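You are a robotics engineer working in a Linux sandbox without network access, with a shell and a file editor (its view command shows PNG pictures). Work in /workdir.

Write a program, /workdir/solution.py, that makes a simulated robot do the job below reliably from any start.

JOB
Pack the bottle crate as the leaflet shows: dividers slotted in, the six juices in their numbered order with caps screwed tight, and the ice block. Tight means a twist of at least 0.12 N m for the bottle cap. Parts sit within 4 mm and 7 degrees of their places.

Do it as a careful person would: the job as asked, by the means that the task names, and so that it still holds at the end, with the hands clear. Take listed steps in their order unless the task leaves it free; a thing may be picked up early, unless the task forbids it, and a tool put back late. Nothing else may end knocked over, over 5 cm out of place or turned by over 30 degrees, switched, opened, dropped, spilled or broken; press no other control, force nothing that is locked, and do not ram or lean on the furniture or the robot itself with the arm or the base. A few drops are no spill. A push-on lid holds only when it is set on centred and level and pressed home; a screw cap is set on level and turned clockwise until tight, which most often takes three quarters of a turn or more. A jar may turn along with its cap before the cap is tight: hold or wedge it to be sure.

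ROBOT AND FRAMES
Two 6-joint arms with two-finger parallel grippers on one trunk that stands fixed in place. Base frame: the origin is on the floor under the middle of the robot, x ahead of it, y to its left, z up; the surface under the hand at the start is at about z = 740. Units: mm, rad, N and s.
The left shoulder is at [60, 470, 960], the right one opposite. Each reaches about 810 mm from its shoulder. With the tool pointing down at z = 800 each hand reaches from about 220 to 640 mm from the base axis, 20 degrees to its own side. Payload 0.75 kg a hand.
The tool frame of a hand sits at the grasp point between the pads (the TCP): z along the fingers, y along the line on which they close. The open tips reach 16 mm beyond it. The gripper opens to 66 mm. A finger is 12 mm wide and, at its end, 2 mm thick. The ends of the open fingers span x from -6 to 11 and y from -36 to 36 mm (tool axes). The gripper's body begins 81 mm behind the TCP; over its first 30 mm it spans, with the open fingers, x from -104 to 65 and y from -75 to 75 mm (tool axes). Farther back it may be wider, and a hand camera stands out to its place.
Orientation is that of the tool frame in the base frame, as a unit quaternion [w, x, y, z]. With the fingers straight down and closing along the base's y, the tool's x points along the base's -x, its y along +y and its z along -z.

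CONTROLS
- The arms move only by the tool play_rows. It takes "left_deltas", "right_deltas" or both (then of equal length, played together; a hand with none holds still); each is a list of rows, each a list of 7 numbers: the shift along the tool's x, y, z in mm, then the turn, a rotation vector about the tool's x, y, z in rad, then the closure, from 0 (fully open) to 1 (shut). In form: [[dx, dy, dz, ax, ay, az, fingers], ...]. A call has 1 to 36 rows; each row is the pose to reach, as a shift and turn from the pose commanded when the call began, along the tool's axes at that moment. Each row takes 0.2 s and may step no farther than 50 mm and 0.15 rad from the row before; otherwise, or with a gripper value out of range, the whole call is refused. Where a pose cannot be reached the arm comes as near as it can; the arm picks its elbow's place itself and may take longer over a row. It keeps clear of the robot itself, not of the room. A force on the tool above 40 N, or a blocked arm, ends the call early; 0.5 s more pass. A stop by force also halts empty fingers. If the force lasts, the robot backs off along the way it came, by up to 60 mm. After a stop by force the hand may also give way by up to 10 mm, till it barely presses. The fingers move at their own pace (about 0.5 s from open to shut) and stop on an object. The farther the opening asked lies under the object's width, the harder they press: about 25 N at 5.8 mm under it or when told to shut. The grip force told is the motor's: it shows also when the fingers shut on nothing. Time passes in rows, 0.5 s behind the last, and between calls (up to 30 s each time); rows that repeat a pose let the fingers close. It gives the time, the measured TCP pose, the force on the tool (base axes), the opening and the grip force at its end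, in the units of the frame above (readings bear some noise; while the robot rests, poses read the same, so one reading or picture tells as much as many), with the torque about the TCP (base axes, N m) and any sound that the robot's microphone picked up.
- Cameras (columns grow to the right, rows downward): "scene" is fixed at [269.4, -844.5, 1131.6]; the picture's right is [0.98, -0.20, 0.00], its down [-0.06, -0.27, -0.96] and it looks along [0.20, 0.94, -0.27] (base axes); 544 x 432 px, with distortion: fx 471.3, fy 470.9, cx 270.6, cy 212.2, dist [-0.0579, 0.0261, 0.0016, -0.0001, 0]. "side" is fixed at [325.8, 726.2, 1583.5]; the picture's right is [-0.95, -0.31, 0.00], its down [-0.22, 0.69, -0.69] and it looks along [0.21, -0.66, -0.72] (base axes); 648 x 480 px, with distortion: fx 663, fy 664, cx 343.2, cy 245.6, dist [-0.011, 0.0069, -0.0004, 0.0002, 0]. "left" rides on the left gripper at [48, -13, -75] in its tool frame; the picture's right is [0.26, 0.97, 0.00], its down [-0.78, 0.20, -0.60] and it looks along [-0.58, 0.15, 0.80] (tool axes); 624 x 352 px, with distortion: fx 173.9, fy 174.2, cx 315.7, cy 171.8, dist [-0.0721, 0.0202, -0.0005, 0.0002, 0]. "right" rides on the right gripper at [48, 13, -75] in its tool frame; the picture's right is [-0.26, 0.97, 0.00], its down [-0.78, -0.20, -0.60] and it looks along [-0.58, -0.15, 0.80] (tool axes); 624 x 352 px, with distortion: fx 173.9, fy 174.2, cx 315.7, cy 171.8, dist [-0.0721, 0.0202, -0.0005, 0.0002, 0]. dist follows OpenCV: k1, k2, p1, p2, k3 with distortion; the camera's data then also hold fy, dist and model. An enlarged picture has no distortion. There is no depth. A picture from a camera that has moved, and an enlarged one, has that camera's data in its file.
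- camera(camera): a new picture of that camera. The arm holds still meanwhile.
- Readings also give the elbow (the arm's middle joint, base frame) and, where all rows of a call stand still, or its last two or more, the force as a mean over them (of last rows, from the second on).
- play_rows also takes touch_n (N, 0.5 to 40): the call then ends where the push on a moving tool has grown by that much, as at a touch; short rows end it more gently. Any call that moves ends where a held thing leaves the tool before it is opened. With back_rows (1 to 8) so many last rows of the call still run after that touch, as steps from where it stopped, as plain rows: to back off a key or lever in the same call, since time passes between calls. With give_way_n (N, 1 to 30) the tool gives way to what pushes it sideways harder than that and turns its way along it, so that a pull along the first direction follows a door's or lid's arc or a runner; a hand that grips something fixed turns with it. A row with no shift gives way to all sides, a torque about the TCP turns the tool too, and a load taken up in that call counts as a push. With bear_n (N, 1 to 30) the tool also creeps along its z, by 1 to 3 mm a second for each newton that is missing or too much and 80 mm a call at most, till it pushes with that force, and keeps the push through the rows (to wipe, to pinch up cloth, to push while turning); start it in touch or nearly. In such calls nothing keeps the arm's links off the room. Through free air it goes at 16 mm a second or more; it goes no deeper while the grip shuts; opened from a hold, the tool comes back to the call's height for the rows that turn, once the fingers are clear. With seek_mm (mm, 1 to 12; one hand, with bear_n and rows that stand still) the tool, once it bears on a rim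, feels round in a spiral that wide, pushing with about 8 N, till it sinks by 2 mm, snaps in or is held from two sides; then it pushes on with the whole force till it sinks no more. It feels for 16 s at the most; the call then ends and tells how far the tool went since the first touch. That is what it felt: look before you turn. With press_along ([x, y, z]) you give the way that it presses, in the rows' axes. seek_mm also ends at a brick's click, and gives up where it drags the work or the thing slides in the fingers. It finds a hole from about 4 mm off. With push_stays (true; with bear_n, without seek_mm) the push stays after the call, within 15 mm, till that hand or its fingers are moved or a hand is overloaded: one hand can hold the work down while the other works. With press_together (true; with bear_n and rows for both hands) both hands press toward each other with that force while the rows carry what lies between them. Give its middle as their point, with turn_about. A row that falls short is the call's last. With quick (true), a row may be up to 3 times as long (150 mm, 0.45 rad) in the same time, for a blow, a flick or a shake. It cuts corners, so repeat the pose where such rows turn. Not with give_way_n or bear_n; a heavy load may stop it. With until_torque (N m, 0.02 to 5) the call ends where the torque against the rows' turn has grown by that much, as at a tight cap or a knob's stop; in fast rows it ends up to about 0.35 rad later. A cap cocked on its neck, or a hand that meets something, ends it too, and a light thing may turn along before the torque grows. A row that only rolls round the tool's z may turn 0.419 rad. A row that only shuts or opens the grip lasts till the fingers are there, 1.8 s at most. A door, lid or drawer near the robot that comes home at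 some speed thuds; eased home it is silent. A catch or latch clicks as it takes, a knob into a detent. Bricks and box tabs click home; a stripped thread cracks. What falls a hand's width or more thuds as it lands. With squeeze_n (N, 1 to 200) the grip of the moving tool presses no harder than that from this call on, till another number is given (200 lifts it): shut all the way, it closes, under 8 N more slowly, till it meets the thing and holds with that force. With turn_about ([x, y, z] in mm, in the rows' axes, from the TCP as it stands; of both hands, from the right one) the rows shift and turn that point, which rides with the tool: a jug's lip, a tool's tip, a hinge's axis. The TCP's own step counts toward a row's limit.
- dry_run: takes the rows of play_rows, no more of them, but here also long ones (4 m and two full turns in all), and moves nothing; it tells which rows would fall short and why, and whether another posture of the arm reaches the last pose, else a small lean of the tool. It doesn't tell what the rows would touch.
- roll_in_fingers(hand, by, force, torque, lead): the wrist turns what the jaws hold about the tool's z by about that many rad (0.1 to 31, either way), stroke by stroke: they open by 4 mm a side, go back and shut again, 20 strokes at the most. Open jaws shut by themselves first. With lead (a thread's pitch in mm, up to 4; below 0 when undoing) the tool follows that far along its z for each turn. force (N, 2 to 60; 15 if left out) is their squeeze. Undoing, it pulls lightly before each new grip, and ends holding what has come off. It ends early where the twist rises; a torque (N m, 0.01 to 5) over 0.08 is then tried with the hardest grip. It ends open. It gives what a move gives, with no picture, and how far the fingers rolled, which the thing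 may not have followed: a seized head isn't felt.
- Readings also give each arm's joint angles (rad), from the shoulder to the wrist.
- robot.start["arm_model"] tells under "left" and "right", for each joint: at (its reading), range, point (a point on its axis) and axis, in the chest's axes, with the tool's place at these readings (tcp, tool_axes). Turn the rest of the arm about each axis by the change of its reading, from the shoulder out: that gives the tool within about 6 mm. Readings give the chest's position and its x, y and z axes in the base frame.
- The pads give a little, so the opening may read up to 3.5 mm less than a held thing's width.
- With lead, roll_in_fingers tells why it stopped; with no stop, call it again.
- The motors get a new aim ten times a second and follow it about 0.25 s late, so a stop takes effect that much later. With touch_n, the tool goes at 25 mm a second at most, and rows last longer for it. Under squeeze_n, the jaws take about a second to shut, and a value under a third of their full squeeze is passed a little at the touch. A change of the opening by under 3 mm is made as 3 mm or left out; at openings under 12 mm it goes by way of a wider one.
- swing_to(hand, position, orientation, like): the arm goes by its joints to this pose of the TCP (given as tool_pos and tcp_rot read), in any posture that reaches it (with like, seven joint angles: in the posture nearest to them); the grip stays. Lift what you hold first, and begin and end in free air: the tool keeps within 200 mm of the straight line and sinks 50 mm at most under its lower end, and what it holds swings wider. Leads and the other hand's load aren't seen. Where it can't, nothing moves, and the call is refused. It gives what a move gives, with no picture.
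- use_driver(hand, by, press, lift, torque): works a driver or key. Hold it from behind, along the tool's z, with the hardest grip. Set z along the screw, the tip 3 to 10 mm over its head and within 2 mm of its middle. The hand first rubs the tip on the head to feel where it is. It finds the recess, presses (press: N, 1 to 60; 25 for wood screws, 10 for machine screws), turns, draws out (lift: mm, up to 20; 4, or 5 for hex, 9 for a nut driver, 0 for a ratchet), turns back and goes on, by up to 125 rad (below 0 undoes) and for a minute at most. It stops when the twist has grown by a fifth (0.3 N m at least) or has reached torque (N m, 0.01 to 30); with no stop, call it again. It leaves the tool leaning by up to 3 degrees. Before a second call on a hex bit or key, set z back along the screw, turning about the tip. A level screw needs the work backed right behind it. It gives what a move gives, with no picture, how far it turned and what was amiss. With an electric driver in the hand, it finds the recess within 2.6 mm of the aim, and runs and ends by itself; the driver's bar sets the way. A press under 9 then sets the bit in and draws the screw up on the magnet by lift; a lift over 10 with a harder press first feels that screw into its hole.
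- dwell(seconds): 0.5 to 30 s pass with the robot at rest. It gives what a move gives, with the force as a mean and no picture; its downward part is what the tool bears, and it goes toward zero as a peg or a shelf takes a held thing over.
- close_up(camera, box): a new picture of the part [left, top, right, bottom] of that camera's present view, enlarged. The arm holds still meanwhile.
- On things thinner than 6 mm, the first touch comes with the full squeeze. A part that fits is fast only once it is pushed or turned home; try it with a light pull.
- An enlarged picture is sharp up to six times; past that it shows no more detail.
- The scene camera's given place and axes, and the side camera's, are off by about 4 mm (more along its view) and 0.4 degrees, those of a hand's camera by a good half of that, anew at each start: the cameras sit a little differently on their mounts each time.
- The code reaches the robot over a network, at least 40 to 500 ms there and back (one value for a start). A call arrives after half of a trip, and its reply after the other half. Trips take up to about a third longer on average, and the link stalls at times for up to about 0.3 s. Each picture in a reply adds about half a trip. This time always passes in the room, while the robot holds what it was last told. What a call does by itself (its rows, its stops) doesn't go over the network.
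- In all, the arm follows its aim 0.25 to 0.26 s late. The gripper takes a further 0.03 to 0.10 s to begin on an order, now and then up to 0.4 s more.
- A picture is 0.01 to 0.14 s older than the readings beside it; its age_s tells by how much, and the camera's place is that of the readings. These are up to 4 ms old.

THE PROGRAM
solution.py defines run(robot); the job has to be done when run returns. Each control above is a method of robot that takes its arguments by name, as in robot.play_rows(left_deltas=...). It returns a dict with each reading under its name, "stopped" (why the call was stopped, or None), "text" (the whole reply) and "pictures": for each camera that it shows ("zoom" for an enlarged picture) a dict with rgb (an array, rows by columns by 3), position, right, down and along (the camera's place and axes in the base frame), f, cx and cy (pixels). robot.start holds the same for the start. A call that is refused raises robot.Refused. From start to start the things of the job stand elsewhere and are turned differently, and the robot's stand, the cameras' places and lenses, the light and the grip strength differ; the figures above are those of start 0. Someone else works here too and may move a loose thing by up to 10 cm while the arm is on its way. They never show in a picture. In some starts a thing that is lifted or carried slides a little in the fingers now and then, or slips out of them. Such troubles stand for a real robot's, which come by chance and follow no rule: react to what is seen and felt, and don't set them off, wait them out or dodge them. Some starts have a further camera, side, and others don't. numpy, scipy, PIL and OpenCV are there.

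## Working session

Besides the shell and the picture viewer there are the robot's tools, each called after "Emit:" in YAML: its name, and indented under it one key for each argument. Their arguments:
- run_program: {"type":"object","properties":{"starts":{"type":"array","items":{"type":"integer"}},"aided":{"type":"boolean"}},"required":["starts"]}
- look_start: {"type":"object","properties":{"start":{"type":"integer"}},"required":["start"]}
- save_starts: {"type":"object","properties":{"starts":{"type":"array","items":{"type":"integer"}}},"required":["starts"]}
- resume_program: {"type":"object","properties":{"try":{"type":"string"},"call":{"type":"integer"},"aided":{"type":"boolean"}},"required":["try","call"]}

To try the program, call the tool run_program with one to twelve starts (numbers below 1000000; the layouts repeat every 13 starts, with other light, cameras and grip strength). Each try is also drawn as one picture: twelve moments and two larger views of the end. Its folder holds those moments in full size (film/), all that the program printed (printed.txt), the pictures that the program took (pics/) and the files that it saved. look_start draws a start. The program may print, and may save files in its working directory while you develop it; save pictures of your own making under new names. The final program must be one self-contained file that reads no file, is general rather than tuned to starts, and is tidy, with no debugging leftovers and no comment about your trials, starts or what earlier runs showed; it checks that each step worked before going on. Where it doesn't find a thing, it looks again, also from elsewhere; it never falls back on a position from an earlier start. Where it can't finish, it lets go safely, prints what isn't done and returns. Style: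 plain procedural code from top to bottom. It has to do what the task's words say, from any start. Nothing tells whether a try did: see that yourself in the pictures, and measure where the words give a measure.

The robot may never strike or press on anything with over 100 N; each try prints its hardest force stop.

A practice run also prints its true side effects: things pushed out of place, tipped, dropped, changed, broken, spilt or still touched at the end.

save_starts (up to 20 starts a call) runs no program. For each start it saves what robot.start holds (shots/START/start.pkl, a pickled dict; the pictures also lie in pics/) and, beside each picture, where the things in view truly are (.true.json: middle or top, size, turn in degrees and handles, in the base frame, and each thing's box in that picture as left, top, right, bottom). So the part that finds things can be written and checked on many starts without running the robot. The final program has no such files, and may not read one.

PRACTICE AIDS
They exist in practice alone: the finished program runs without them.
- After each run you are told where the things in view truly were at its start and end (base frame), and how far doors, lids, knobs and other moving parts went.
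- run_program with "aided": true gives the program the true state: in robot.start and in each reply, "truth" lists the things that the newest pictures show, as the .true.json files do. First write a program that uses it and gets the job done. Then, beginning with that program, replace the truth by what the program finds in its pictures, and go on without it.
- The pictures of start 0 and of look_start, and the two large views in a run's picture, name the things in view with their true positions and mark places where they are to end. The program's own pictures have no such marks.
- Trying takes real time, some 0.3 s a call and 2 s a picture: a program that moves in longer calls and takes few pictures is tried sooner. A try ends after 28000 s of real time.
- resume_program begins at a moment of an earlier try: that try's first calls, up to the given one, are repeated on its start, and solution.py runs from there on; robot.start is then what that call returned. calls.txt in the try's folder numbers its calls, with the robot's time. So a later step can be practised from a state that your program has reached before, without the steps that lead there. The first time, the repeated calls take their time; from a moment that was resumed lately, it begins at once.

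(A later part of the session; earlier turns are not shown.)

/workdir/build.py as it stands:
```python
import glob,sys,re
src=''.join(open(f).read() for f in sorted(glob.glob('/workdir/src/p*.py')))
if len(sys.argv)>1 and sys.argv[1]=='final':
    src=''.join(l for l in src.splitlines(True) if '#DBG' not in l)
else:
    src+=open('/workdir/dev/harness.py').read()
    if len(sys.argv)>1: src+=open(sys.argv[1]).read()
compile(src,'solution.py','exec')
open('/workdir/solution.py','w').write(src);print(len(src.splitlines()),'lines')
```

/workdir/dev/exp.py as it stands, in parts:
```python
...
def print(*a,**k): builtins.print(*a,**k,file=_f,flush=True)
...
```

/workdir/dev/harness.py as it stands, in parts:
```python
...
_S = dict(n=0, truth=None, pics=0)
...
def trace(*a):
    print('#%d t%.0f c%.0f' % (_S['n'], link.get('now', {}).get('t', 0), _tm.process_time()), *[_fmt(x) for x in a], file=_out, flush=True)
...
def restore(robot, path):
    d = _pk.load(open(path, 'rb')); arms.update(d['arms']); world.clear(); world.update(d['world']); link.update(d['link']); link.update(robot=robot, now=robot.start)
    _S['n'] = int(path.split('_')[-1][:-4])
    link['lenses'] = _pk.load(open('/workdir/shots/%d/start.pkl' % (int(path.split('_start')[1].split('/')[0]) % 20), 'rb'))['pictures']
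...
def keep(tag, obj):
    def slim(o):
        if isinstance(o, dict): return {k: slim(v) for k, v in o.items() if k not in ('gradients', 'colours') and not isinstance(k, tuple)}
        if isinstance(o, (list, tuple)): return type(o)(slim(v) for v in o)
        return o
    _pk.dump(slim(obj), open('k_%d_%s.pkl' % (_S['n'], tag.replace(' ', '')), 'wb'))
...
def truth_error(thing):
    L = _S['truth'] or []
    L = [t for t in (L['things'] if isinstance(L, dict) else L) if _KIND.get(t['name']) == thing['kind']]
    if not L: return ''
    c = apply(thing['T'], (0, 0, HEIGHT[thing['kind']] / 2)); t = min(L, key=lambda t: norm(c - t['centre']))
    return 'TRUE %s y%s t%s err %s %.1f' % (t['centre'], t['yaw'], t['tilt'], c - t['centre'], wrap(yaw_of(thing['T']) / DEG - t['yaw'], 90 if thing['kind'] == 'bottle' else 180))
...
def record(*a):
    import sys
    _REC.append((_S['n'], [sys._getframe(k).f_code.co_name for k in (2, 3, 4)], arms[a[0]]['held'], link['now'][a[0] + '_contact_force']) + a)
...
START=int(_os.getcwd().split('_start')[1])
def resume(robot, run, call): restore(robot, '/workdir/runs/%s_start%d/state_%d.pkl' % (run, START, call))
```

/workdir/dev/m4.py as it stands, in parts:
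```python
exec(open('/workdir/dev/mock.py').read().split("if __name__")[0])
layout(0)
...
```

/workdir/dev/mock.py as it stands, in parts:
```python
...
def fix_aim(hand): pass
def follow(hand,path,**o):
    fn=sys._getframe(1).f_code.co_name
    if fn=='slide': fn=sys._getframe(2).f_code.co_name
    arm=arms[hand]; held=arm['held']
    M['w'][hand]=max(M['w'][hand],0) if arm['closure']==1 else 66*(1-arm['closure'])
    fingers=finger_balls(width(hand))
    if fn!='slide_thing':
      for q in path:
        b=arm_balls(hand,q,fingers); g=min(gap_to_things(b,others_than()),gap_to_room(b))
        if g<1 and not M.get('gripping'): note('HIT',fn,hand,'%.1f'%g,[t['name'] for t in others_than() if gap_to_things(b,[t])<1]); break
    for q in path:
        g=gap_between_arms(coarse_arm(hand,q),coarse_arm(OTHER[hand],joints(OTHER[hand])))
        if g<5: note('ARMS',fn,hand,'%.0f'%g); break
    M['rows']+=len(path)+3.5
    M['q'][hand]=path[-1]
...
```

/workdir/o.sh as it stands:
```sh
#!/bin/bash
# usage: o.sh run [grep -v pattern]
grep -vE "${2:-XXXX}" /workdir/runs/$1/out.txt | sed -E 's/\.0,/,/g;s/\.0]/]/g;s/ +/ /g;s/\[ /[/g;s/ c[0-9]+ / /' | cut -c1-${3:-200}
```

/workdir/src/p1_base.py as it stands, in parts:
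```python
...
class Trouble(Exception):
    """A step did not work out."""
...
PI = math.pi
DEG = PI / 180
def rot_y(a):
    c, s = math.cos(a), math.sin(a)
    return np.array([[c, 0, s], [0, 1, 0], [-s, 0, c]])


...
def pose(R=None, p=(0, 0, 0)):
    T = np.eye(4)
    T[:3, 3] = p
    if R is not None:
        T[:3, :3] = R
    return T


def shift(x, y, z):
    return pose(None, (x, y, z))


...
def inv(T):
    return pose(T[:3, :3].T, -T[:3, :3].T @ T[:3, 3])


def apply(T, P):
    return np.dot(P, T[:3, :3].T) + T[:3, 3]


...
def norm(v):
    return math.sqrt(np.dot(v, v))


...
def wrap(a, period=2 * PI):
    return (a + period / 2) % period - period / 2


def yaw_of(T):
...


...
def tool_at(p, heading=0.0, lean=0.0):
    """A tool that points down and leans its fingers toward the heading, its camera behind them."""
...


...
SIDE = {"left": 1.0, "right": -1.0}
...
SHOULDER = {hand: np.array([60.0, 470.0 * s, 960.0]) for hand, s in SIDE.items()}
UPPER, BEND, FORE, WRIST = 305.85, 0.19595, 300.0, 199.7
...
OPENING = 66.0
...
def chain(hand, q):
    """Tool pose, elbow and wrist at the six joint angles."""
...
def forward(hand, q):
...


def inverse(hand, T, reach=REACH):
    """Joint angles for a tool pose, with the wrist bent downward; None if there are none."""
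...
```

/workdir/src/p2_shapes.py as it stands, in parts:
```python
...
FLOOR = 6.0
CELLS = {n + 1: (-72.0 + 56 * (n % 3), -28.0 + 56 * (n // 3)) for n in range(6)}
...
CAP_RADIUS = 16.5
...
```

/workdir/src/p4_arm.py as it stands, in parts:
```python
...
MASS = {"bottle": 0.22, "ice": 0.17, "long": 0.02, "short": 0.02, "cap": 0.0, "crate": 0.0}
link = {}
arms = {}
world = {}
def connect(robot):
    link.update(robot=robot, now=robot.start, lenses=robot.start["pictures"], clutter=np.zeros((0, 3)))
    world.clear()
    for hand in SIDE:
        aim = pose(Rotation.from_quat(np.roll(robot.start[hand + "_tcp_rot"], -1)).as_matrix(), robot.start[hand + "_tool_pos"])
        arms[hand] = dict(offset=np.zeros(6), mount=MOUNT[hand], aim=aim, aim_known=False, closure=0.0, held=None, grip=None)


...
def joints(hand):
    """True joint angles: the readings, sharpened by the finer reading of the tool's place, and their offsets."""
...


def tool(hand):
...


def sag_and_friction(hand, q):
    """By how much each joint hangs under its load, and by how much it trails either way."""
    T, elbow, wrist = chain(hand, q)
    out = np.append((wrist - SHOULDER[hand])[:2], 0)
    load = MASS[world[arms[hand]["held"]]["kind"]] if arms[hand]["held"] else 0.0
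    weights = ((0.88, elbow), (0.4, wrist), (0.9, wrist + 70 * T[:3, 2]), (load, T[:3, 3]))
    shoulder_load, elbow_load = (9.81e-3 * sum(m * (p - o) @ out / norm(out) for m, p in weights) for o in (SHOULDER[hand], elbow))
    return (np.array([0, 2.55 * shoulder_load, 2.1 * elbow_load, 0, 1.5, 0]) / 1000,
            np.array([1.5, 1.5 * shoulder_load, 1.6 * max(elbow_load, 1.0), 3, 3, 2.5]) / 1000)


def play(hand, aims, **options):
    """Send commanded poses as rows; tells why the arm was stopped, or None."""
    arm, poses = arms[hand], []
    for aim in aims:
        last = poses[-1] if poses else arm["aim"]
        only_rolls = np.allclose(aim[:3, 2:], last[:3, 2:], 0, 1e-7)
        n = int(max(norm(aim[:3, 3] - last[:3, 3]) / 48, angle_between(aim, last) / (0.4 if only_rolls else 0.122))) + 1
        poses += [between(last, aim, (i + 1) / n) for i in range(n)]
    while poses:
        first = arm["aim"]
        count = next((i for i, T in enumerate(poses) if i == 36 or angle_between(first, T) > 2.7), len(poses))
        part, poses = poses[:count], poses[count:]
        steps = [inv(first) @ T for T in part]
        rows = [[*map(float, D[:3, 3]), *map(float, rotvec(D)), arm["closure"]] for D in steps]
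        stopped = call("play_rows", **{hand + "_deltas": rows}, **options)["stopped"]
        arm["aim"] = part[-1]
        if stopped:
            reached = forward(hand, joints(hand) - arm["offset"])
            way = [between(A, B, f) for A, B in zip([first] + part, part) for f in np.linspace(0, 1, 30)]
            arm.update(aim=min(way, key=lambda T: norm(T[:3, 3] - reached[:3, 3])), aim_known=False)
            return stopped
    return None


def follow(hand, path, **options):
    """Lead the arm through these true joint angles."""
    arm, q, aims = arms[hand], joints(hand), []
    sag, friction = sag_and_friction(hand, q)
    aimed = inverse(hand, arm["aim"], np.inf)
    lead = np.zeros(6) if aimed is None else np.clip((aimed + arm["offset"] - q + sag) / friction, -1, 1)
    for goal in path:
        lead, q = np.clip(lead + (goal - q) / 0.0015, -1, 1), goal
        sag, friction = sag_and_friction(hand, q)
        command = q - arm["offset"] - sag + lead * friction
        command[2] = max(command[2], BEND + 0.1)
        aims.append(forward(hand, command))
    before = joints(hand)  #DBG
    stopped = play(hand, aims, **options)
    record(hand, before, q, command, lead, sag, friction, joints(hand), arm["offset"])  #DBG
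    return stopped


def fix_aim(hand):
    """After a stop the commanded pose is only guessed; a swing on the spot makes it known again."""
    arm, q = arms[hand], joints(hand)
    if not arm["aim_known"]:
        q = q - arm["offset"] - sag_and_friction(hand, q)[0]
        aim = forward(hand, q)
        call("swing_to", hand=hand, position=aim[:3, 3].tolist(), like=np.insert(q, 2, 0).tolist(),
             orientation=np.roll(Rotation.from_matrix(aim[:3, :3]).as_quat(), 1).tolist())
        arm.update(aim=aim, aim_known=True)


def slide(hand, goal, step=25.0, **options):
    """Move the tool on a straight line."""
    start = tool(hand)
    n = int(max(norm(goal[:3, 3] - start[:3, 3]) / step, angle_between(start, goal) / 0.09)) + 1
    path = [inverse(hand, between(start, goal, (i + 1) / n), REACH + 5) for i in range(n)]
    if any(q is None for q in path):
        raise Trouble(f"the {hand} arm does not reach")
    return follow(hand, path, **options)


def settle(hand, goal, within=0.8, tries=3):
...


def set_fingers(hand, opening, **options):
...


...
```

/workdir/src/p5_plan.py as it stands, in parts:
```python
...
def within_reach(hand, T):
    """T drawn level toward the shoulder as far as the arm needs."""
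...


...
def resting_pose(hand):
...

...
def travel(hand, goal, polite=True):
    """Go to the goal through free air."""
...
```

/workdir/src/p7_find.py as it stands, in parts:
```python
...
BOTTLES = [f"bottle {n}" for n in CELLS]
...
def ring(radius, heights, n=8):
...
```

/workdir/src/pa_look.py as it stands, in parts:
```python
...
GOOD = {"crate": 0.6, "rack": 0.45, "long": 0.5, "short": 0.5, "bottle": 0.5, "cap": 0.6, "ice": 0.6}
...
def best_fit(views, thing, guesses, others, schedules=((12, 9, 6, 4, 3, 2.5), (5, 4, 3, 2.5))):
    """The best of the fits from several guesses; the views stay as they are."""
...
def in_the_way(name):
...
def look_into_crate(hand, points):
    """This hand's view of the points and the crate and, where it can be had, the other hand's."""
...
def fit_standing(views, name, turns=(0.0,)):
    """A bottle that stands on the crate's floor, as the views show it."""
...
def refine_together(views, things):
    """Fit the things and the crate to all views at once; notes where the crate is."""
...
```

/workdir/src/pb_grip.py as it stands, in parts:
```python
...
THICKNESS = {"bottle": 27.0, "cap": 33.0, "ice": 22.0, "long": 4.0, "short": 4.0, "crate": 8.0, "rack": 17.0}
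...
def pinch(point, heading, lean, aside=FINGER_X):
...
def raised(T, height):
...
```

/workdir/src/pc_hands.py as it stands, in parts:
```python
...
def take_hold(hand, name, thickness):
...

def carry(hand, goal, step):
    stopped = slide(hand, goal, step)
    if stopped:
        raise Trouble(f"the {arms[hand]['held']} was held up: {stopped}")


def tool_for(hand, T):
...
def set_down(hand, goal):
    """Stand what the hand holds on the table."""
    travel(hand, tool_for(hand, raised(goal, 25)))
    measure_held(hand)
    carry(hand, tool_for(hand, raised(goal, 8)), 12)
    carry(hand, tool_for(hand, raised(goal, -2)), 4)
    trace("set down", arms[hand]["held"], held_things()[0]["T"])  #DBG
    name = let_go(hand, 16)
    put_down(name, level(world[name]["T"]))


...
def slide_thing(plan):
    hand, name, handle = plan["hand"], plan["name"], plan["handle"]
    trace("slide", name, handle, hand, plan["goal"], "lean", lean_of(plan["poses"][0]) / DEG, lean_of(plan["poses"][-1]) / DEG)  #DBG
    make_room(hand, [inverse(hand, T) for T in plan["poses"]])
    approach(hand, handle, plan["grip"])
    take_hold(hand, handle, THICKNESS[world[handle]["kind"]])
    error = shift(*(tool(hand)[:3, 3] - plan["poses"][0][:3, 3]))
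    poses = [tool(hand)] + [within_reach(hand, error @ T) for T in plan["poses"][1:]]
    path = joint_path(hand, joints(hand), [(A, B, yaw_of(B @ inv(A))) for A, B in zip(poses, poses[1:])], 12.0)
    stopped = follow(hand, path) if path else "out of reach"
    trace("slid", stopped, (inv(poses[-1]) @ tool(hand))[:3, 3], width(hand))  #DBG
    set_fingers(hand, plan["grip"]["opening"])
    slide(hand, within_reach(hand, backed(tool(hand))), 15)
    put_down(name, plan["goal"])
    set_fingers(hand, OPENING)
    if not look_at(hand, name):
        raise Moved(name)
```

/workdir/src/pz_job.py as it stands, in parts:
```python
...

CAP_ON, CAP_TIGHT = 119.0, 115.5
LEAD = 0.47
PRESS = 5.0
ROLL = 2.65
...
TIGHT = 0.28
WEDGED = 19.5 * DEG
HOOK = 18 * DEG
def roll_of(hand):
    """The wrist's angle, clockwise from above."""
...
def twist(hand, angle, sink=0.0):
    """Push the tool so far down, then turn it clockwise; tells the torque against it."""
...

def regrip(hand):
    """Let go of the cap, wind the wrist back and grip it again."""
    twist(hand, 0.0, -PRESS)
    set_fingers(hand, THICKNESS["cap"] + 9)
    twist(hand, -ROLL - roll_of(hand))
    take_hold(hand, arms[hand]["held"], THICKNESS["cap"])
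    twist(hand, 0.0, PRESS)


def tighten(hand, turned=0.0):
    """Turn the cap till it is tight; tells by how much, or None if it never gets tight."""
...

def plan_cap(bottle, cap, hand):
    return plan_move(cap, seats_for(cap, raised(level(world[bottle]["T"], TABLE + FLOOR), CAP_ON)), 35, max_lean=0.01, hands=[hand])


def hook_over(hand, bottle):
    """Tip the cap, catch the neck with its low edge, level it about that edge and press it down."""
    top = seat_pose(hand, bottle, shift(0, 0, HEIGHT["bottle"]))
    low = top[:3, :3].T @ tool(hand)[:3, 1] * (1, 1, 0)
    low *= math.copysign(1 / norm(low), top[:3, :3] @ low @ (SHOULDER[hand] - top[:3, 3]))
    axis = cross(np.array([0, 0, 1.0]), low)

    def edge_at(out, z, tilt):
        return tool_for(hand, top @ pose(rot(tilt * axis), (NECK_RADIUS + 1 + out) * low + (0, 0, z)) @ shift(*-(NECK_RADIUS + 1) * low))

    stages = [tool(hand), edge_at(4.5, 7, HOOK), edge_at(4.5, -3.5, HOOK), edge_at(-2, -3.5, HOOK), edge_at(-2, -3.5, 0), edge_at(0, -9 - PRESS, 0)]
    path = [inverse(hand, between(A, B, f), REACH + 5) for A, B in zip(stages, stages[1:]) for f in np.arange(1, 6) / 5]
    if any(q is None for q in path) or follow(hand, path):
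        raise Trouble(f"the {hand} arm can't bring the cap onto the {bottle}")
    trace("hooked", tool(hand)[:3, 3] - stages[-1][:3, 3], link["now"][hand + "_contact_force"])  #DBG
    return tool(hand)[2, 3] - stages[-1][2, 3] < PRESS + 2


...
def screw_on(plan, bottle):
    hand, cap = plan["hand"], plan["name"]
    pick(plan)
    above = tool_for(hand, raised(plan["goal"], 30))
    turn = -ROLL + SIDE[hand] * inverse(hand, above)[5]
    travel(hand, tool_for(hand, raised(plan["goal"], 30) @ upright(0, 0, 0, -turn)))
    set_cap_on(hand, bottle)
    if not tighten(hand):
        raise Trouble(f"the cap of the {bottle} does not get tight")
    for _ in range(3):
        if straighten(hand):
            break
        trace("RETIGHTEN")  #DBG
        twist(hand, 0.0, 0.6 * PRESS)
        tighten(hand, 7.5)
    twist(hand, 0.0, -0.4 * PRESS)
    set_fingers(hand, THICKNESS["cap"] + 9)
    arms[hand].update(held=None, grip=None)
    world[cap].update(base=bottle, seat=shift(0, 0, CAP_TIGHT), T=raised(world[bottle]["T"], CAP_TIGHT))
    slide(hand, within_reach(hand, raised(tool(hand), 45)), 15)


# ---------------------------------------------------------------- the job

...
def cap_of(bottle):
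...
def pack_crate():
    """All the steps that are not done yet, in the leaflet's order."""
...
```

Emit:
resume_program:
  try: "021_start2"
  call: 441
  aided: true

```text
start 2: the program ran to its end; ended at 916 s after 152 calls; force stops 0; side effects: day cap4 is still touched; picture: runs/027_start2/film.png
truly, at the start (base frame, mm): bottle crate middle [536.0, -14.0, 773.0], turned -95.0 degrees; long divider middle [697.0, -311.0, 775.0], turned -85.0 degrees; short divider middle [626.0, -318.0, 775.0], turned -85.0 degrees; short divider middle [662.0, -314.0, 775.0], turned -85.0 degrees; ice block middle [643.0, -13.0, 784.0], turned 93.0 degrees; juice bottle middle [398.0, 60.0, 804.0], turned -39.0 degrees; juice bottle middle [452.0, 237.0, 804.0], turned -104.0 degrees; juice bottle middle [272.0, 223.0, 804.0], turned -147.0 degrees; juice bottle middle [670.0, 170.0, 804.0], turned -76.0 degrees; juice bottle middle [550.0, 174.0, 804.0], turned 97.0 degrees; juice bottle middle [667.0, 91.0, 804.0], turned 104.0 degrees; bottle cap middle [507.0, -185.0, 748.0], turned -84.0 degrees; bottle cap middle [339.0, -266.0, 748.0], turned 26.0 degrees; bottle cap middle [423.0, -181.0, 748.0], turned -77.0 degrees; bottle cap middle [315.0, -148.0, 748.0], turned -50.0 degrees; bottle cap middle [362.0, -77.0, 748.0], turned -27.0 degrees
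truly, at the end (base frame, mm): bottle crate middle [351.0, -43.0, 773.0], turned -51.0 degrees; long divider middle [341.0, -31.0, 775.0], turned -51.0 degrees; short divider middle [358.0, -52.0, 775.0], turned -141.0 degrees; short divider middle [323.0, -9.0, 775.0], turned -141.0 degrees; ice block middle [643.0, -13.0, 784.0], turned 93.0 degrees; juice bottle middle [283.0, -7.0, 810.0], turned -49.0 degrees; juice bottle middle [317.0, -48.0, 810.0], turned -140.0 degrees; juice bottle middle [355.0, -94.0, 810.0], turned 129.0 degrees; juice bottle middle [328.0, 31.0, 810.0], turned -140.0 degrees; juice bottle middle [362.0, -15.0, 810.0], turned 39.0 degrees; juice bottle middle [397.0, -56.0, 822.0], turned 129.0 degrees; bottle cap middle [507.0, -185.0, 748.0], turned -84.0 degrees; bottle cap middle [339.0, -266.0, 748.0], turned 26.0 degrees; bottle cap middle [423.0, -181.0, 748.0], turned -77.0 degrees; bottle cap middle [315.0, -148.0, 748.0], turned -50.0 degrees; bottle cap middle [397.0, -53.0, 890.0], turned 131.0 degrees
EXC ~~~~~^^^^^^^
  File "solution.py", line 2189, in dev_run
    cap_next_bottle()
    ~~~~~~~~~~~~~~~^^
  File "solution.py", line 2072, in cap_next_bottle
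    screw_on(plan, bottle)
    ~~~~~~~~^^^^^^^^^^^^^^
  File "solution.py", line 2187, in screw
    raise Trouble('done')
<run_path>.Trouble: done
```

```bash
cd /workdir; ./o.sh 027_start2 XXX 200 | grep -E "hooked|RESULT|Trouble|Error|at grip|shut"
```

```text
#447 t671 at grip cap 3 [-0. -0.7 -0.5] [0.2 0. -0.2]
#448 t673 shut cap 3 31.50 33.30
#460 t702 hooked [0.1 2.3 5.1] [0, 0.6, 10.4]
#461 t702 RESULT bottle 1 True [([284, 1, 873], 1)] <1.3 0.9 -0.5 y0.0 t1.5>
#465 t714 hooked [1. 2.1 5.4] [1.2, 2.2, 10.8]
#466 t714 RESULT bottle 1 True [([286, 2, 874], 2)] <0.1 -2.5 0.4 y0.0 t0.6>
#470 t723 hooked [-0.3 2.2 5.2] [0.5, 0.9, 9]
#471 t723 RESULT bottle 1 True [([284, 0, 873], 1)] <1.2 -2.1 0.2 y-0.0 t0.5>
#481 t740 hooked [0.5 1.5 4.7] [0.1, 1.9, 11.8]
#482 t740 RESULT bottle 2 True [([318, -41, 873], 1)] <0.7 0.5 -1.3 y-0.0 t0.7>
#486 t750 hooked [0.7 2.1 5.6] [1.2, 2.6, 11.9]
#487 t750 RESULT bottle 2 True [([321, -41, 873], 2)] <0.4 -2.4 0.6 y0.0 t0.8>
#494 t764 hooked [2.3 1.5 6.8] [1.5, 2.2, 13.1]
#495 t764 RESULT bottle 2 True [([320, -40, 874], 3)] <-1.4 -2.5 1.9 y0.0 t1.1>
#505 t780 hooked [3.3 1.3 12.2] [-2.1, -3.5, 16]
#508 t786 RESULT bottle 3 False [([361, -90, 880], 7)] <-1.7 -3.4 6.2 y0.0 t1.7>
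#516 t803 hooked [0.6 1.7 5.6] [-1.7, -0.9, 7.7]
#517 t803 RESULT bottle 3 True [([356, -89, 874], 2)] <0.1 -2.0 0.7 y-0.0 t0.6>
#521 t813 hooked [-0.2 1.8 5.9] [-1.2, -0.7, 7.9]
#522 t813 RESULT bottle 3 True [([355, -91, 873], 1)] <0.9 -1.8 1.0 y0.0 t0.8>
#531 t828 hooked [-0.6 1.3 6.1] [-2.5, -1.5, 11.8]
#532 t828 RESULT bottle 5 True [([365, -11, 873], 1)] <-0.5 -1.7 1.5 y-0.0 t1.9>
#541 t844 hooked [0.8 1.8 6.7] [0.8, 0.4, 9.1]
#542 t844 RESULT bottle 5 True [([364, -13, 873], 1)] <0.1 -2.2 1.7 y-0.0 t0.9>
#551 t859 hooked [-1. 2.4 6. ] [-0.9, -1.4, 7.1]
#552 t859 RESULT bottle 5 True [([363, -13, 873], 1)] <2.0 -1.9 1.0 y-0.0 t0.5>
#562 t875 hooked [0.2 0.6 5.3] [-1.2, 1.5, 12]
#564 t875 RESULT bottle 6 True [([399, -54, 873], 1)] <0.4 -0.3 0.0 y-0.0 t0.9>
#568 t886 hooked [-1.7 4.5 7.1] [0.2, 1.9, 10.4]
#569 t886 RESULT bottle 6 False [([396, -52, 874], 4)] <3.4 -3.3 2.3 y0.0 t1.0>
#591 t914 hooked [-1.7 4.8 6. ] [0, 1.6, 8.6]
#592 t914 RESULT bottle 6 True [([398, -51, 874], 4)] <3.6 -3.6 1.1 y-0.0 t0.9>
 raise Trouble('done')
<run_path>.Trouble: done
```

```bash
cd /workdir; ./o.sh 027_start2 XXX 250 | awk '/^#49[6-9]|^#50[0-9]/' | grep -E "held|line up" | cut -c1-250;  ./o.sh 027_start2 XXX 250 | grep "held" | sed -E 's/^(#[0-9]+).*(TRUE \[[^]]*810.*)/\1 \2/' | awk 'NR%3==0' | cut -c1-100 | head -20
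cat > dev/r1.py <<'E'
import pickle,sys,numpy as np
np.set_printoptions(precision=1,suppress=True,linewidth=200)
for run in sys.argv[1:]:
  R=pickle.load(open('/workdir/runs/%s/rec.pkl'%run,'rb'))
  for hand in ('left','right'):
    rows=[r for r in R if r[4]==hand and not {'lower','hook_over','slide_thing'}&set(r[1]) ]
    if len(rows)<6: continue
    before,goal,cmd,lead,sag,fr,after,off=[np.array([r[k] for r in rows]) for k in range(5,13)]
    res=(after-cmd-off)*1e3   # = sag - lead*friction
    print(run,hand,len(rows))
    for j in range(6):
        m=(np.abs(lead[:,j])>0.99)&(np.abs(goal-before)[:,j]>0.006)
        if m.sum()<4: continue
        A=np.c_[np.ones(m.sum()) if j in(0,3,5) else sag[m,j]*1e3,-lead[m,j]*fr[m,j]*1e3]
        x=np.linalg.lstsq(A,res[m,j],rcond=None)[0]
        print('  j%d n%d sag x%.2f fr x%.2f (fr %.1f) rms now %.1f fit %.1f | small moves rms %.1f'%(j,m.sum(),*x,fr[m,j].mean()*1e3,np.sqrt(np.mean(((after-goal)[m,j]*1e3)**2)),np.std(res[m,j]-A@x),np.sqrt(np.mean(((after-goal)[~m,j]*1e3)**2)) if (~m).any() else 0))
E
python3 dev/r1.py 027_start2
```

```text
#499 t767 held cap 3 [0.79, 0.74] 2 in hand [-0.2 0.1 1. ] [0. 0. 0.] TRUE [354, -90, 901] y132.0 t2 err [0.7 0.4 0.6] 20.0 TRUE [354, -92, 810] y129.0 t0 err [1.6 0.8 -0. ] 5.7
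#499 t767 line up [1.5 -0.7 6.9] [0.4 0.4 -0. ]
#504 t772 held cap 3 [0.8, 0.73] 2 in hand [-0.1 -0.3 0.4] [0. -0. -0.] TRUE [357, -94, 893] y132.0 t2 err [0.2 0.5 0.3] 19.4 TRUE [354, -92, 810] y129.0 t0 err [1.6 0.7 0.4] 1.4
#504 t772 line up [-0.4 2.1 -2.1] [-0.1 -0.2 0. ]
#508 t786 held cap 3 [0.72, 0.83] 2 in hand [-0.6 -0.6 -0.4] [0. -0. -0.] TRUE [361, -90, 880] y131.0 t7 err [-0.3 1.2 -0.2] 20.4 TRUE [354, -92, 810] y129.0 t0 err [1.4 1.2 0.8] 1.0
#461 TRUE [284, 1, 810] y-50.0 t0 err [-0.6 1.4 1.3] -4.4
#475 TRUE [316, -43, 810] y-141.0 t0 err [1.4 1.5 1.4] 0.4
#485 t743 held cap 3 [0.85, 0.5] 2 in hand [0.3 0.1 -0.8] [0. 0. -0.] TRUE [320, -41, 892] y132.0 t2
#499 TRUE [354, -92, 810] y129.0 t0 err [1.6 0.8 -0. ] 5.7
#511 TRUE [354, -92, 810] y129.0 t0 err [-0.6 1.2 1. ] -5.9
#527 TRUE [364, -13, 810] y37.0 t0 err [1.1 -0.1 1.2] 5.9
#535 TRUE [362, -15, 810] y40.0 t0 err [0.7 1.1 1.9] 0.4
#550 TRUE [363, -16, 810] y39.0 t0 err [0.1 1.2 0.8] -2.3
#564 TRUE [400, -55, 810] y125.0 t1 err [-0.1 0.7 1.8] -0.3
#577 t893 held cap 3 [0.78, 0.59] 2 in hand [-0.1 -0. 0.2] [-0. -0. -0.] TRUE [397, -54, 893] y130.0
027_start2 right 44
  j0 n13 sag x-1.75 fr x0.72 (fr 1.5) rms now 4.6 fit 4.2 | small moves rms 3.2
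  j1 n14 sag x0.86 fr x1.27 (fr 10.9) rms now 4.1 fit 2.0 | small moves rms 2.6
  j2 n27 sag x1.34 fr x1.68 (fr 5.8) rms now 5.7 fit 3.0 | small moves rms 3.0
  j3 n23 sag x3.94 fr x1.54 (fr 3.0) rms now 6.0 fit 3.5 | small moves rms 2.5
  j4 n25 sag x-1.27 fr x1.48 (fr 3.0) rms now 4.7 fit 3.1 | small moves rms 3.9
  j5 n16 sag x-1.69 fr x1.56 (fr 2.5) rms now 5.6 fit 5.2 | small moves rms 2.4
```

```bash
cd /workdir; python3 - <<'E'
p='src/p4_arm.py'; s=open(p).read()
s=s.replace('''aim=aim, aim_known=False, closure=0.0, held=None, grip=None)
''','''aim=aim, aim_known=False, closure=0.0, held=None, grip=None,
                          evidence=np.tile([[10.0, 0, 10], [0, 10, 10]], (6, 1, 1)))
''')
old=s[s.index('def sag_and_friction'):s.index('def play(')]
new='''def usual_sag_and_friction(hand, q):
    """By how much each joint hangs under its load, and by how much it trails either way."""
    T, elbow, wrist = chain(hand, q)
    out = np.append((wrist - SHOULDER[hand])[:2], 0)
    load = MASS[world[arms[hand]["held"]]["kind"]] if arms[hand]["held"] else 0.0
    weights = ((0.88, elbow), (0.4, wrist), (0.9, wrist + 70 * T[:3, 2]), (load, T[:3, 3]))
    shoulder_load, elbow_load = (9.81e-3 * sum(m * (p - o) @ out / norm(out) for m, p in weights) for o in (SHOULDER[hand], elbow))
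    return np.array([[0, 2.55 * shoulder_load, 2.1 * elbow_load, 0, 1.5, 0],
                     [1.5, 1.5 * shoulder_load, 1.6 * max(elbow_load, 1.0), 3, 3, 2.5]]) / 1000


def sag_and_friction(hand, q):
    evidence = arms[hand]["evidence"]
    return usual_sag_and_friction(hand, q) * np.linalg.solve(evidence[..., :2], evidence[..., 2:])[..., 0].T


def learn(hand, command, way):
    """Note where the joints came to rest after going that way, to scale their sag and friction by it."""
    q = joints(hand)
    sag, friction = usual_sag_and_friction(hand, q)
    row = np.c_[sag, -way * friction, q - arms[hand]["offset"] - command] * np.abs(way)[:, None] / 0.003
    arms[hand]["evidence"] += row[:, :2, None] * row[:, None]


'''
s=s.replace(old,new)
old=s[s.index('def follow('):s.index('def fix_aim')]
new='''def follow(hand, path, free=True):
    """Lead the arm through these true joint angles, through free air or against something."""
    arm, q, aims = arms[hand], joints(hand), []
    sag, friction = sag_and_friction(hand, q)
    aimed = inverse(hand, arm["aim"], np.inf)
    pull = np.zeros(6) if aimed is None else aimed + arm["offset"] - q + sag
    lead = way = np.clip(pull / friction, -1, 1)
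    unexplained = (pull - lead * friction) * ((path[-1] - q) * lead > 0) * (free and len(path) == 1)
    way = np.zeros(6)
    for goal in path:
        lead, way, q = np.clip(lead + (goal - q) / 0.0015, -1, 1), np.clip(way + (goal - q) / 0.008, -1, 1), goal
        sag, friction = sag_and_friction(hand, q)
        command = q - arm["offset"] - sag + lead * friction + unexplained
        command[2] = max(command[2], BEND + 0.1)
        aims.append(forward(hand, command))
    before = joints(hand)  #DBG
    stopped = play(hand, aims)
    record(hand, before, q, command, lead, sag, friction, joints(hand), arm["offset"], free)  #DBG
    if free and not stopped and np.abs(joints(hand) - q).max() < 0.025:
        learn(hand, command, np.trunc(way))
    return stopped


'''.replace("lead = way = np.clip","lead = np.clip")
s=s.replace(old,new)
s=s.replace('def slide(hand, goal, step=25.0, **options):','def slide(hand, goal, step=25.0, free=True):').replace('return follow(hand, path, **options)','return follow(hand, path, free)')
open(p,'w').write(s)

p='src/pc_hands.py'; s=open(p).read()
s=s.replace('''def carry(hand, goal, step):
    stopped = slide(hand, goal, step)''','''def carry(hand, goal, step, free=True):
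    stopped = slide(hand, goal, step, free)''').replace('carry(hand, tool_for(hand, raised(goal, -2)), 4)','carry(hand, tool_for(hand, raised(goal, -2)), 4, False)')
s=s.replace('stopped = follow(hand, path) if path else "out of reach"','stopped = follow(hand, path, False) if path else "out of reach"')
open(p,'w').write(s)
p='src/pz_job.py'; s=open(p).read()
s=s.replace('''    carry(hand, goal, step)
    trace("lowered"''','''    carry(hand, goal, step, False)
    trace("lowered"''').replace('or follow(hand, path):','or follow(hand, path, False):').replace('edge_at(-2, -3.5, HOOK), edge_at(-2, -3.5, 0)','edge_at(-3, -3.5, HOOK), edge_at(-3, -3.5, 0)')
open(p,'w').write(s)
p='dev/harness.py'; s=open(p).read()
s=s.replace("arms.update(d['arms']); world.clear()","arms.update(d['arms']); [a.setdefault('evidence', np.tile([[10.0, 0, 10], [0, 10, 10]], (6, 1, 1))) for a in arms.values()]; world.clear()")
open(p,'w').write(s)
p='dev/mock.py'; s=open(p).read()
s=s.replace("def follow(hand,path,**o):","def follow(hand,path,free=True):");open(p,'w').write(s)
E
cat > dev/t6.py <<'E'
def dev_run(robot):
    resume(robot,'021',522); hand='right'; _S['n']=608
    arms[hand].update(held='cap 2',grip=pinch((0,0,10),0,0,1.2),closure=1.0,aim_known=False)
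    fix_aim(hand); twist(hand,0,5)
    def rep(tag,tq):
        robot.camera(camera=hand); c=[t for t in _S['truth'] if t['name']=='bottle cap' and t['centre'][2]>800 and t['centre'][1]<-70]; b=[t for t in _S['truth'] if t['name']=='juice bottle' and t['centre'][1]<-70]
        trace(tag,tq,[(t['centre'],t['yaw'],t['tilt']) for t in c+b],link['now'].get(hand+'_contact_force'),tool(hand)[2,3])
    _tw=twist
    def tw(hand,angle,sink=0.0):
        tq=_tw(hand,angle,sink)
        if abs(angle)>0.05: rep('tw %.2f'%angle,tq)
        return tq
    globals()['twist']=tw
    rep('start',0)
    tighten(hand)
    for k in range(2):
        while roll_of(hand)>-ROLL+0.9: twist(hand,-0.9,-0.4)
        twist(hand,0,-PRESS); set_fingers(hand,42); twist(hand,ROLL-roll_of(hand)); set_fingers(hand,0); twist(hand,0,PRESS)
    twist(hand,0,-PRESS); set_fingers(hand,42); twist(hand,-ROLL-roll_of(hand)); set_fingers(hand,0); twist(hand,0,PRESS+2)
    tighten(hand)
E
python3 build.py dev/t6.py
```

```text
2209 lines
```

Emit:
resume_program:
  try: "021_start2"
  call: 608
  aided: true

```text
start 2: the program ran to its end; ended at 906 s after 19 calls; force stops 0; side effects: day bottle2 is still touched; picture: runs/028_start2/film.png
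truly, at the start (base frame, mm): bottle crate middle [536.0, -14.0, 773.0], turned -95.0 degrees; long divider middle [697.0, -311.0, 775.0], turned -85.0 degrees; short divider middle [626.0, -318.0, 775.0], turned -85.0 degrees; short divider middle [662.0, -314.0, 775.0], turned -85.0 degrees; ice block middle [643.0, -13.0, 784.0], turned 93.0 degrees; juice bottle middle [398.0, 60.0, 804.0], turned -39.0 degrees; juice bottle middle [452.0, 237.0, 804.0], turned -104.0 degrees; juice bottle middle [272.0, 223.0, 804.0], turned -147.0 degrees; juice bottle middle [670.0, 170.0, 804.0], turned -76.0 degrees; juice bottle middle [550.0, 174.0, 804.0], turned 97.0 degrees; juice bottle middle [667.0, 91.0, 804.0], turned 104.0 degrees; bottle cap middle [507.0, -185.0, 748.0], turned -84.0 degrees; bottle cap middle [339.0, -266.0, 748.0], turned 26.0 degrees; bottle cap middle [423.0, -181.0, 748.0], turned -77.0 degrees; bottle cap middle [315.0, -148.0, 748.0], turned -50.0 degrees; bottle cap middle [362.0, -77.0, 748.0], turned -27.0 degrees
truly, at the end (base frame, mm): bottle crate middle [350.0, -37.0, 773.0], turned -52.0 degrees; long divider middle [340.0, -25.0, 775.0], turned -52.0 degrees; short divider middle [358.0, -46.0, 775.0], turned -142.0 degrees; short divider middle [323.0, -2.0, 775.0], turned -142.0 degrees; ice block middle [643.0, -13.0, 784.0], turned 93.0 degrees; juice bottle middle [284.0, 1.0, 810.0], turned -50.0 degrees; juice bottle middle [319.0, -43.0, 810.0], turned -140.0 degrees; juice bottle middle [353.0, -85.0, 810.0], turned 125.0 degrees; juice bottle middle [329.0, 37.0, 810.0], turned -141.0 degrees; juice bottle middle [365.0, -8.0, 810.0], turned 36.0 degrees; juice bottle middle [398.0, -50.0, 810.0], turned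 123.0 degrees; bottle cap middle [507.0, -185.0, 748.0], turned -84.0 degrees; bottle cap middle [428.0, -81.0, 810.0], turned 93.0 degrees; bottle cap middle [423.0, -181.0, 748.0], turned -77.0 degrees; bottle cap middle [315.0, -148.0, 748.0], turned -50.0 degrees; bottle cap middle [319.0, -43.0, 871.0], turned 40.0 degrees
EXC 72, in tighten
    regrip(hand)
    ~~~~~~^^^^^^
  File "solution.py", line 1962, in regrip
    take_hold(hand, arms[hand]["held"], THICKNESS["cap"])
    ~~~~~~~~~^^^^^^^^^^^^^^^^^^^^^^^^^^^^^^^^^^^^^^^^^^^^
  File "solution.py", line 1574, in take_hold
    raise Moved(name)
<run_path>.Moved: cap 2
```

```bash
cd /workdir; ./o.sh 028_start2 XXX 200 | sed -E 's/^#[0-9]+ t[0-9]+ //; s/[][(),]//g' | cut -c1-150
```

```text
start 0 357 -81 876 180 11 354 -85 811 127 4 -1.1 0.1 0.6 885.65
tw 1.05 0.14 358 -84 877 125 15 354 -84 811 124 4 -3.6 -4.8 7.7 886.22
tw 0.10 0.02 358 -83 877 120 18 354 -84 812 126 5 -2.2 -1.9 1.5 886.43
tw 1.05 0.09 355 -84 876 61 33 354 -83 812 125 6 -5.7 -5 9.3 885.73
tw 1.05 0.03 352 -82 875 -10 41 355 -83 812 126 6 -4.7 -3.6 7 885.84
tw 1.05 0.00 352 -78 876 -74 38 355 -83 812 125 5 -3.7 -2.5 3.3 885.76
tw -4.53 0.01 428 -81 810 93 156 352 -85 810 125 0 -0.4 -1.3 -0.7 885.75
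shut cap 2 25.50 32.80
EXC Traceback most recent call last:
 File "solution.py" line 2183 in run
 dev_runrobot
 ~~~~~~~^^^^^^^
 File "solution.py" line 2204 in dev_run
 tightenhand
 ~~~~~~~^^^^^^
 File "solution.py" line 1972 in tighten
 regriphand
 ~~~~~~^^^^^^
 File "solution.py" line 1962 in regrip
 take_holdhand armshand"held" THICKNESS"cap"
 ~~~~~~~~~^^^^^^^^^^^^^^^^^^^^^^^^^^^^^^^^^^^^^^^^^^^^
 File "solution.py" line 1574 in take_hold
 raise Movedname
<run_path>.Moved: cap 2

END
```

```bash
cd /workdir; python3 - <<'E'
s=open('dev/t6.py').read()
s=s.replace("""    rep('start',0)
    tighten(hand)
    for k in range(2):""","""    rep('start',0)
    twist(hand,0.4);twist(hand,0.3)
    for k in range(2):""").replace("_S['n']=608","_S['n']=622")
open('dev/t6.py','w').write(s)
E
python3 build.py dev/t6.py
```

```text
2209 lines
```

Emit:
resume_program:
  try: "021_start2"
  call: 622
  aided: true

```text
start 2: the program ran to its end; ended at 915 s after 6 calls; force stops 0; side effects: day cap1 is still touched; picture: runs/029_start2/film.png
truly, at the start (base frame, mm): bottle crate middle [536.0, -14.0, 773.0], turned -95.0 degrees; long divider middle [697.0, -311.0, 775.0], turned -85.0 degrees; short divider middle [626.0, -318.0, 775.0], turned -85.0 degrees; short divider middle [662.0, -314.0, 775.0], turned -85.0 degrees; ice block middle [643.0, -13.0, 784.0], turned 93.0 degrees; juice bottle middle [398.0, 60.0, 804.0], turned -39.0 degrees; juice bottle middle [452.0, 237.0, 804.0], turned -104.0 degrees; juice bottle middle [272.0, 223.0, 804.0], turned -147.0 degrees; juice bottle middle [670.0, 170.0, 804.0], turned -76.0 degrees; juice bottle middle [550.0, 174.0, 804.0], turned 97.0 degrees; juice bottle middle [667.0,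 91.0, 804.0], turned 104.0 degrees; bottle cap middle [507.0, -185.0, 748.0], turned -84.0 degrees; bottle cap middle [339.0, -266.0, 748.0], turned 26.0 degrees; bottle cap middle [423.0, -181.0, 748.0], turned -77.0 degrees; bottle cap middle [315.0, -148.0, 748.0], turned -50.0 degrees; bottle cap middle [362.0, -77.0, 748.0], turned -27.0 degrees
truly, at the end (base frame, mm): bottle crate middle [358.0, -26.0, 773.0], turned -48.0 degrees; long divider middle [347.0, -14.0, 775.0], turned -48.0 degrees; short divider middle [366.0, -34.0, 775.0], turned -138.0 degrees; short divider middle [328.0, 7.0, 775.0], turned -138.0 degrees; ice block middle [643.0, -13.0, 784.0], turned 93.0 degrees; juice bottle middle [289.0, 7.0, 810.0], turned -46.0 degrees; juice bottle middle [326.0, -35.0, 810.0], turned -136.0 degrees; juice bottle middle [364.0, -73.0, 810.0], turned 118.0 degrees; juice bottle middle [331.0, 46.0, 810.0], turned -137.0 degrees; juice bottle middle [368.0, 4.0, 810.0], turned 41.0 degrees; juice bottle middle [405.0, -37.0, 810.0], turned 126.0 degrees; bottle cap middle [507.0, -185.0, 748.0], turned -84.0 degrees; bottle cap middle [364.0, -72.0, 871.0], turned 46.0 degrees; bottle cap middle [423.0, -181.0, 748.0], turned -77.0 degrees; bottle cap middle [315.0, -148.0, 748.0], turned -50.0 degrees; bottle cap middle [326.0, -35.0, 871.0], turned 44.0 degrees
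EXC hand,angle,sink)
  File "solution.py", line 1952, in twist
    raise Trouble(f"the {hand} hand was stopped while turning: {stopped}")
<run_path>.Trouble: the right hand was stopped while turning: stopped in row 2 (right hand): the held thing left the tool; the commanded pose is now the measured one
```

```bash
cd /workdir; ./o.sh 029_start2 "^ " 200 | sed -E 's/^#[0-9]+ t[0-9]+ //; s/[][(),]//g' | cut -c1-150
```

```text
start 0 351 -84 872 133 2 353 -83 811 116 2 -2.7 -2.5 7.2 874.17
tw 0.40 0.11 357 -80 871 97 0 357 -80 810 113 0 -3.5 -4.2 2 873.07
STOPPED play_rows stopped in row 2 right hand: the held thing left the tool; the commanded pose is now the measured one
EXC Traceback most recent call last:
<run_path>.Trouble: the right hand was stopped while turning: stopped in row 2 right hand: the held thing left the tool; the commanded pose is now the

END
```

```bash
cd /workdir; python3 - <<'E'
p='src/pz_job.py'; s=open(p).read()
old=s[s.index('def regrip(hand):'):s.index('def plan_cap(')]
new='''def centre_on(hand, bottle, turned):
    """Bring the tool over the middle of the bottle's cell, to the height of a cap that was turned so far."""
    height = max(CAP_ON - LEAD * turned, CAP_TIGHT) + CAP_HOLD
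    place = apply(world["crate"]["T"], (*CELLS[BOTTLES.index(bottle) + 1], FLOOR + height))
    goal = tool_at(place, yaw_of(tool(hand) @ pose(rot_y(PI))))
    settle(hand, goal, 1.0)
    trace("centred", tool(hand)[:3, 3] - place)  #DBG


def regrip(hand, bottle, turned):
    """Let go of the cap, wind the wrist back and grip it again."""
    set_fingers(hand, THICKNESS["cap"] + 9)
    twist(hand, -ROLL - roll_of(hand))
    centre_on(hand, bottle, turned)
    take_hold(hand, arms[hand]["held"], THICKNESS["cap"])


def tighten(hand, bottle, turned=0.0):
    """Turn the cap till it is tight; tells by how much, or None if it never gets tight."""
    torques = [0.0]
    while turned < 21:
        step = 0.1 if torques[-1] > 0.13 else 0.3 if turned > 6.2 else 1.05
        if roll_of(hand) + step > ROLL + 0.1 or (turned < 6.2 and roll_of(hand) > ROLL - 0.6):
            regrip(hand, bottle, turned)
        torques.append(twist(hand, step, LEAD * step * (turned < 7.5)))
        turned += step
        if torques[-1] > TIGHT or min(torques[-4:]) > 0.19:
            trace("tight", turned, np.round(torques, 2).tolist(), "z", tool(hand)[2, 3], link["now"][hand + "_contact_force"])  #DBG
            return turned
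    return None


def straighten(hand):
    """A bottle turns along with its cap till it wedges in its cell; turn it back. Tells whether the cap stayed tight."""
    square = roll_of(hand) - WEDGED
    torques = twist(hand, -0.5 * WEDGED - 0.04), twist(hand, square - roll_of(hand))
    trace("straighten", np.round(torques, 2).tolist())  #DBG
    return min(torques) > -0.13


def see_capped(hand, bottle):
    """The cap's height on its bottle and the bottle's turn in its cell, as the cameras show them; None if they don't."""
    cap = dict(world[cap_of(bottle)], slack=(2, 2, 3, 0.01, 0.01, 0.01))
    views = look_into_crate(hand, apply(world[bottle]["T"], np.vstack([ring(24, (70, 90)), ring(CAP_RADIUS, (115, 135))])))
    standing = fit_standing(views, bottle, np.radians([0, -10, 10]))
    cap = best_fit(views, cap, [raised(standing["T"], CAP_TIGHT + z) for z in (0, 3)], in_the_way(cap["name"]), ((6, 5, 4, 3, 2.5),))
    refine_together(views, [standing, cap])
    height, turn = (inv(standing["T"]) @ cap["T"])[2, 3], wrap(yaw_of(inv(world["crate"]["T"]) @ standing["T"]), PI / 2)
    trace("capped", bottle, len(views), height, turn / DEG, cap["score"], standing["score"], truth_error(cap), truth_error(standing), truth_error(world["crate"]))  #DBG
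    keep("capped", (views, standing, cap, world["crate"], in_the_way(None), _S["truth"]))  #DBG
    return (height, turn) if cap["score"] > 0.8 * GOOD["cap"] and standing["score"] > 0.8 * GOOD["bottle"] else None


'''
s=s.replace(old,new)
old=s[s.index('    if not tighten(hand):'):s.index('# ---------------------------------------------------------------- the job')]
new='''    twist(hand, 0.6)
    centre_on(hand, bottle, 2.0)
    if not tighten(hand, bottle, 0.6):
        raise Trouble(f"the cap of the {bottle} does not get tight")
    for _ in range(3):
        if straighten(hand):
            break
        trace("RETIGHTEN")  #DBG
        tighten(hand, bottle, 7.5)
    set_fingers(hand, THICKNESS["cap"] + 9)
    arms[hand].update(held=None, grip=None)
    world[cap].update(base=bottle, seat=shift(0, 0, CAP_TIGHT), T=raised(world[bottle]["T"], CAP_TIGHT))
    slide(hand, within_reach(hand, raised(tool(hand), 45)), 15)
    set_fingers(hand, OPENING)
    see_capped(hand, bottle)


'''
s=s.replace(old,new).replace("CAP_ON, CAP_TIGHT = 119.0, 115.5\n","CAP_ON, CAP_TIGHT, CAP_HOLD = 119.0, 115.5, 19.0\n")
open(p,'w').write(s)
E
cat > dev/t5.py <<'E'
def dev_run(robot):
    resume(robot,'021',{2:441,4:379}[START])
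    pack_crate()
    for hand in SIDE: travel(hand, resting_pose(hand))
E
python3 build.py dev/t5.py
```

```text
2216 lines
```

Emit:
resume_program:
  try: "021_start2"
  call: 441
  aided: true

```text
start 2: the program ran to its end; ended at 1294 s after 388 calls; force stops 0; side effects: day ice is still touched; picture: runs/030_start2/film.png
truly, at the start (base frame, mm): bottle crate middle [536.0, -14.0, 773.0], turned -95.0 degrees; long divider middle [697.0, -311.0, 775.0], turned -85.0 degrees; short divider middle [626.0, -318.0, 775.0], turned -85.0 degrees; short divider middle [662.0, -314.0, 775.0], turned -85.0 degrees; ice block middle [643.0, -13.0, 784.0], turned 93.0 degrees; juice bottle middle [398.0, 60.0, 804.0], turned -39.0 degrees; juice bottle middle [452.0, 237.0, 804.0], turned -104.0 degrees; juice bottle middle [272.0, 223.0, 804.0], turned -147.0 degrees; juice bottle middle [670.0, 170.0, 804.0], turned -76.0 degrees; juice bottle middle [550.0, 174.0, 804.0], turned 97.0 degrees; juice bottle middle [667.0, 91.0, 804.0], turned 104.0 degrees; bottle cap middle [507.0, -185.0, 748.0], turned -84.0 degrees; bottle cap middle [339.0, -266.0, 748.0], turned 26.0 degrees; bottle cap middle [423.0, -181.0, 748.0], turned -77.0 degrees; bottle cap middle [315.0, -148.0, 748.0], turned -50.0 degrees; bottle cap middle [362.0, -77.0, 748.0], turned -27.0 degrees
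truly, at the end (base frame, mm): bottle crate middle [349.0, -39.0, 773.0], turned -52.0 degrees; long divider middle [339.0, -27.0, 775.0], turned -52.0 degrees; short divider middle [356.0, -50.0, 775.0], turned -142.0 degrees; short divider middle [322.0, -5.0, 775.0], turned -142.0 degrees; ice block middle [430.0, -123.0, 853.0], turned 39.0 degrees; juice bottle middle [283.0, 0.0, 810.0], turned -50.0 degrees; juice bottle middle [317.0, -45.0, 810.0], turned -142.0 degrees; juice bottle middle [352.0, -86.0, 810.0], turned 129.0 degrees; juice bottle middle [329.0, 35.0, 810.0], turned -142.0 degrees; juice bottle middle [360.0, -10.0, 810.0], turned 40.0 degrees; juice bottle middle [398.0, -53.0, 810.0], turned 129.0 degrees; bottle cap middle [360.0, -10.0, 869.0], turned -6.0 degrees; bottle cap middle [352.0, -86.0, 869.0], turned 91.0 degrees; bottle cap middle [283.0, 0.0, 869.0], turned 80.0 degrees; bottle cap middle [329.0, 35.0, 869.0], turned -48.0 degrees; bottle cap middle [317.0, -45.0, 869.0], turned 36.0 degrees
EXC ^^^^^^^^^^^^^^^
  File "solution.py", line 1386, in measure_held
    views = look_into_crate(hand, points) if over_crate else [fixed_view(hand, points, 10)]
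            ~~~~~~~~~~~~~~~^^^^^^^^^^^^^^
  File "solution.py", line 1347, in look_into_crate
    raise Moved("crate")
<run_path>.Moved: crate
```

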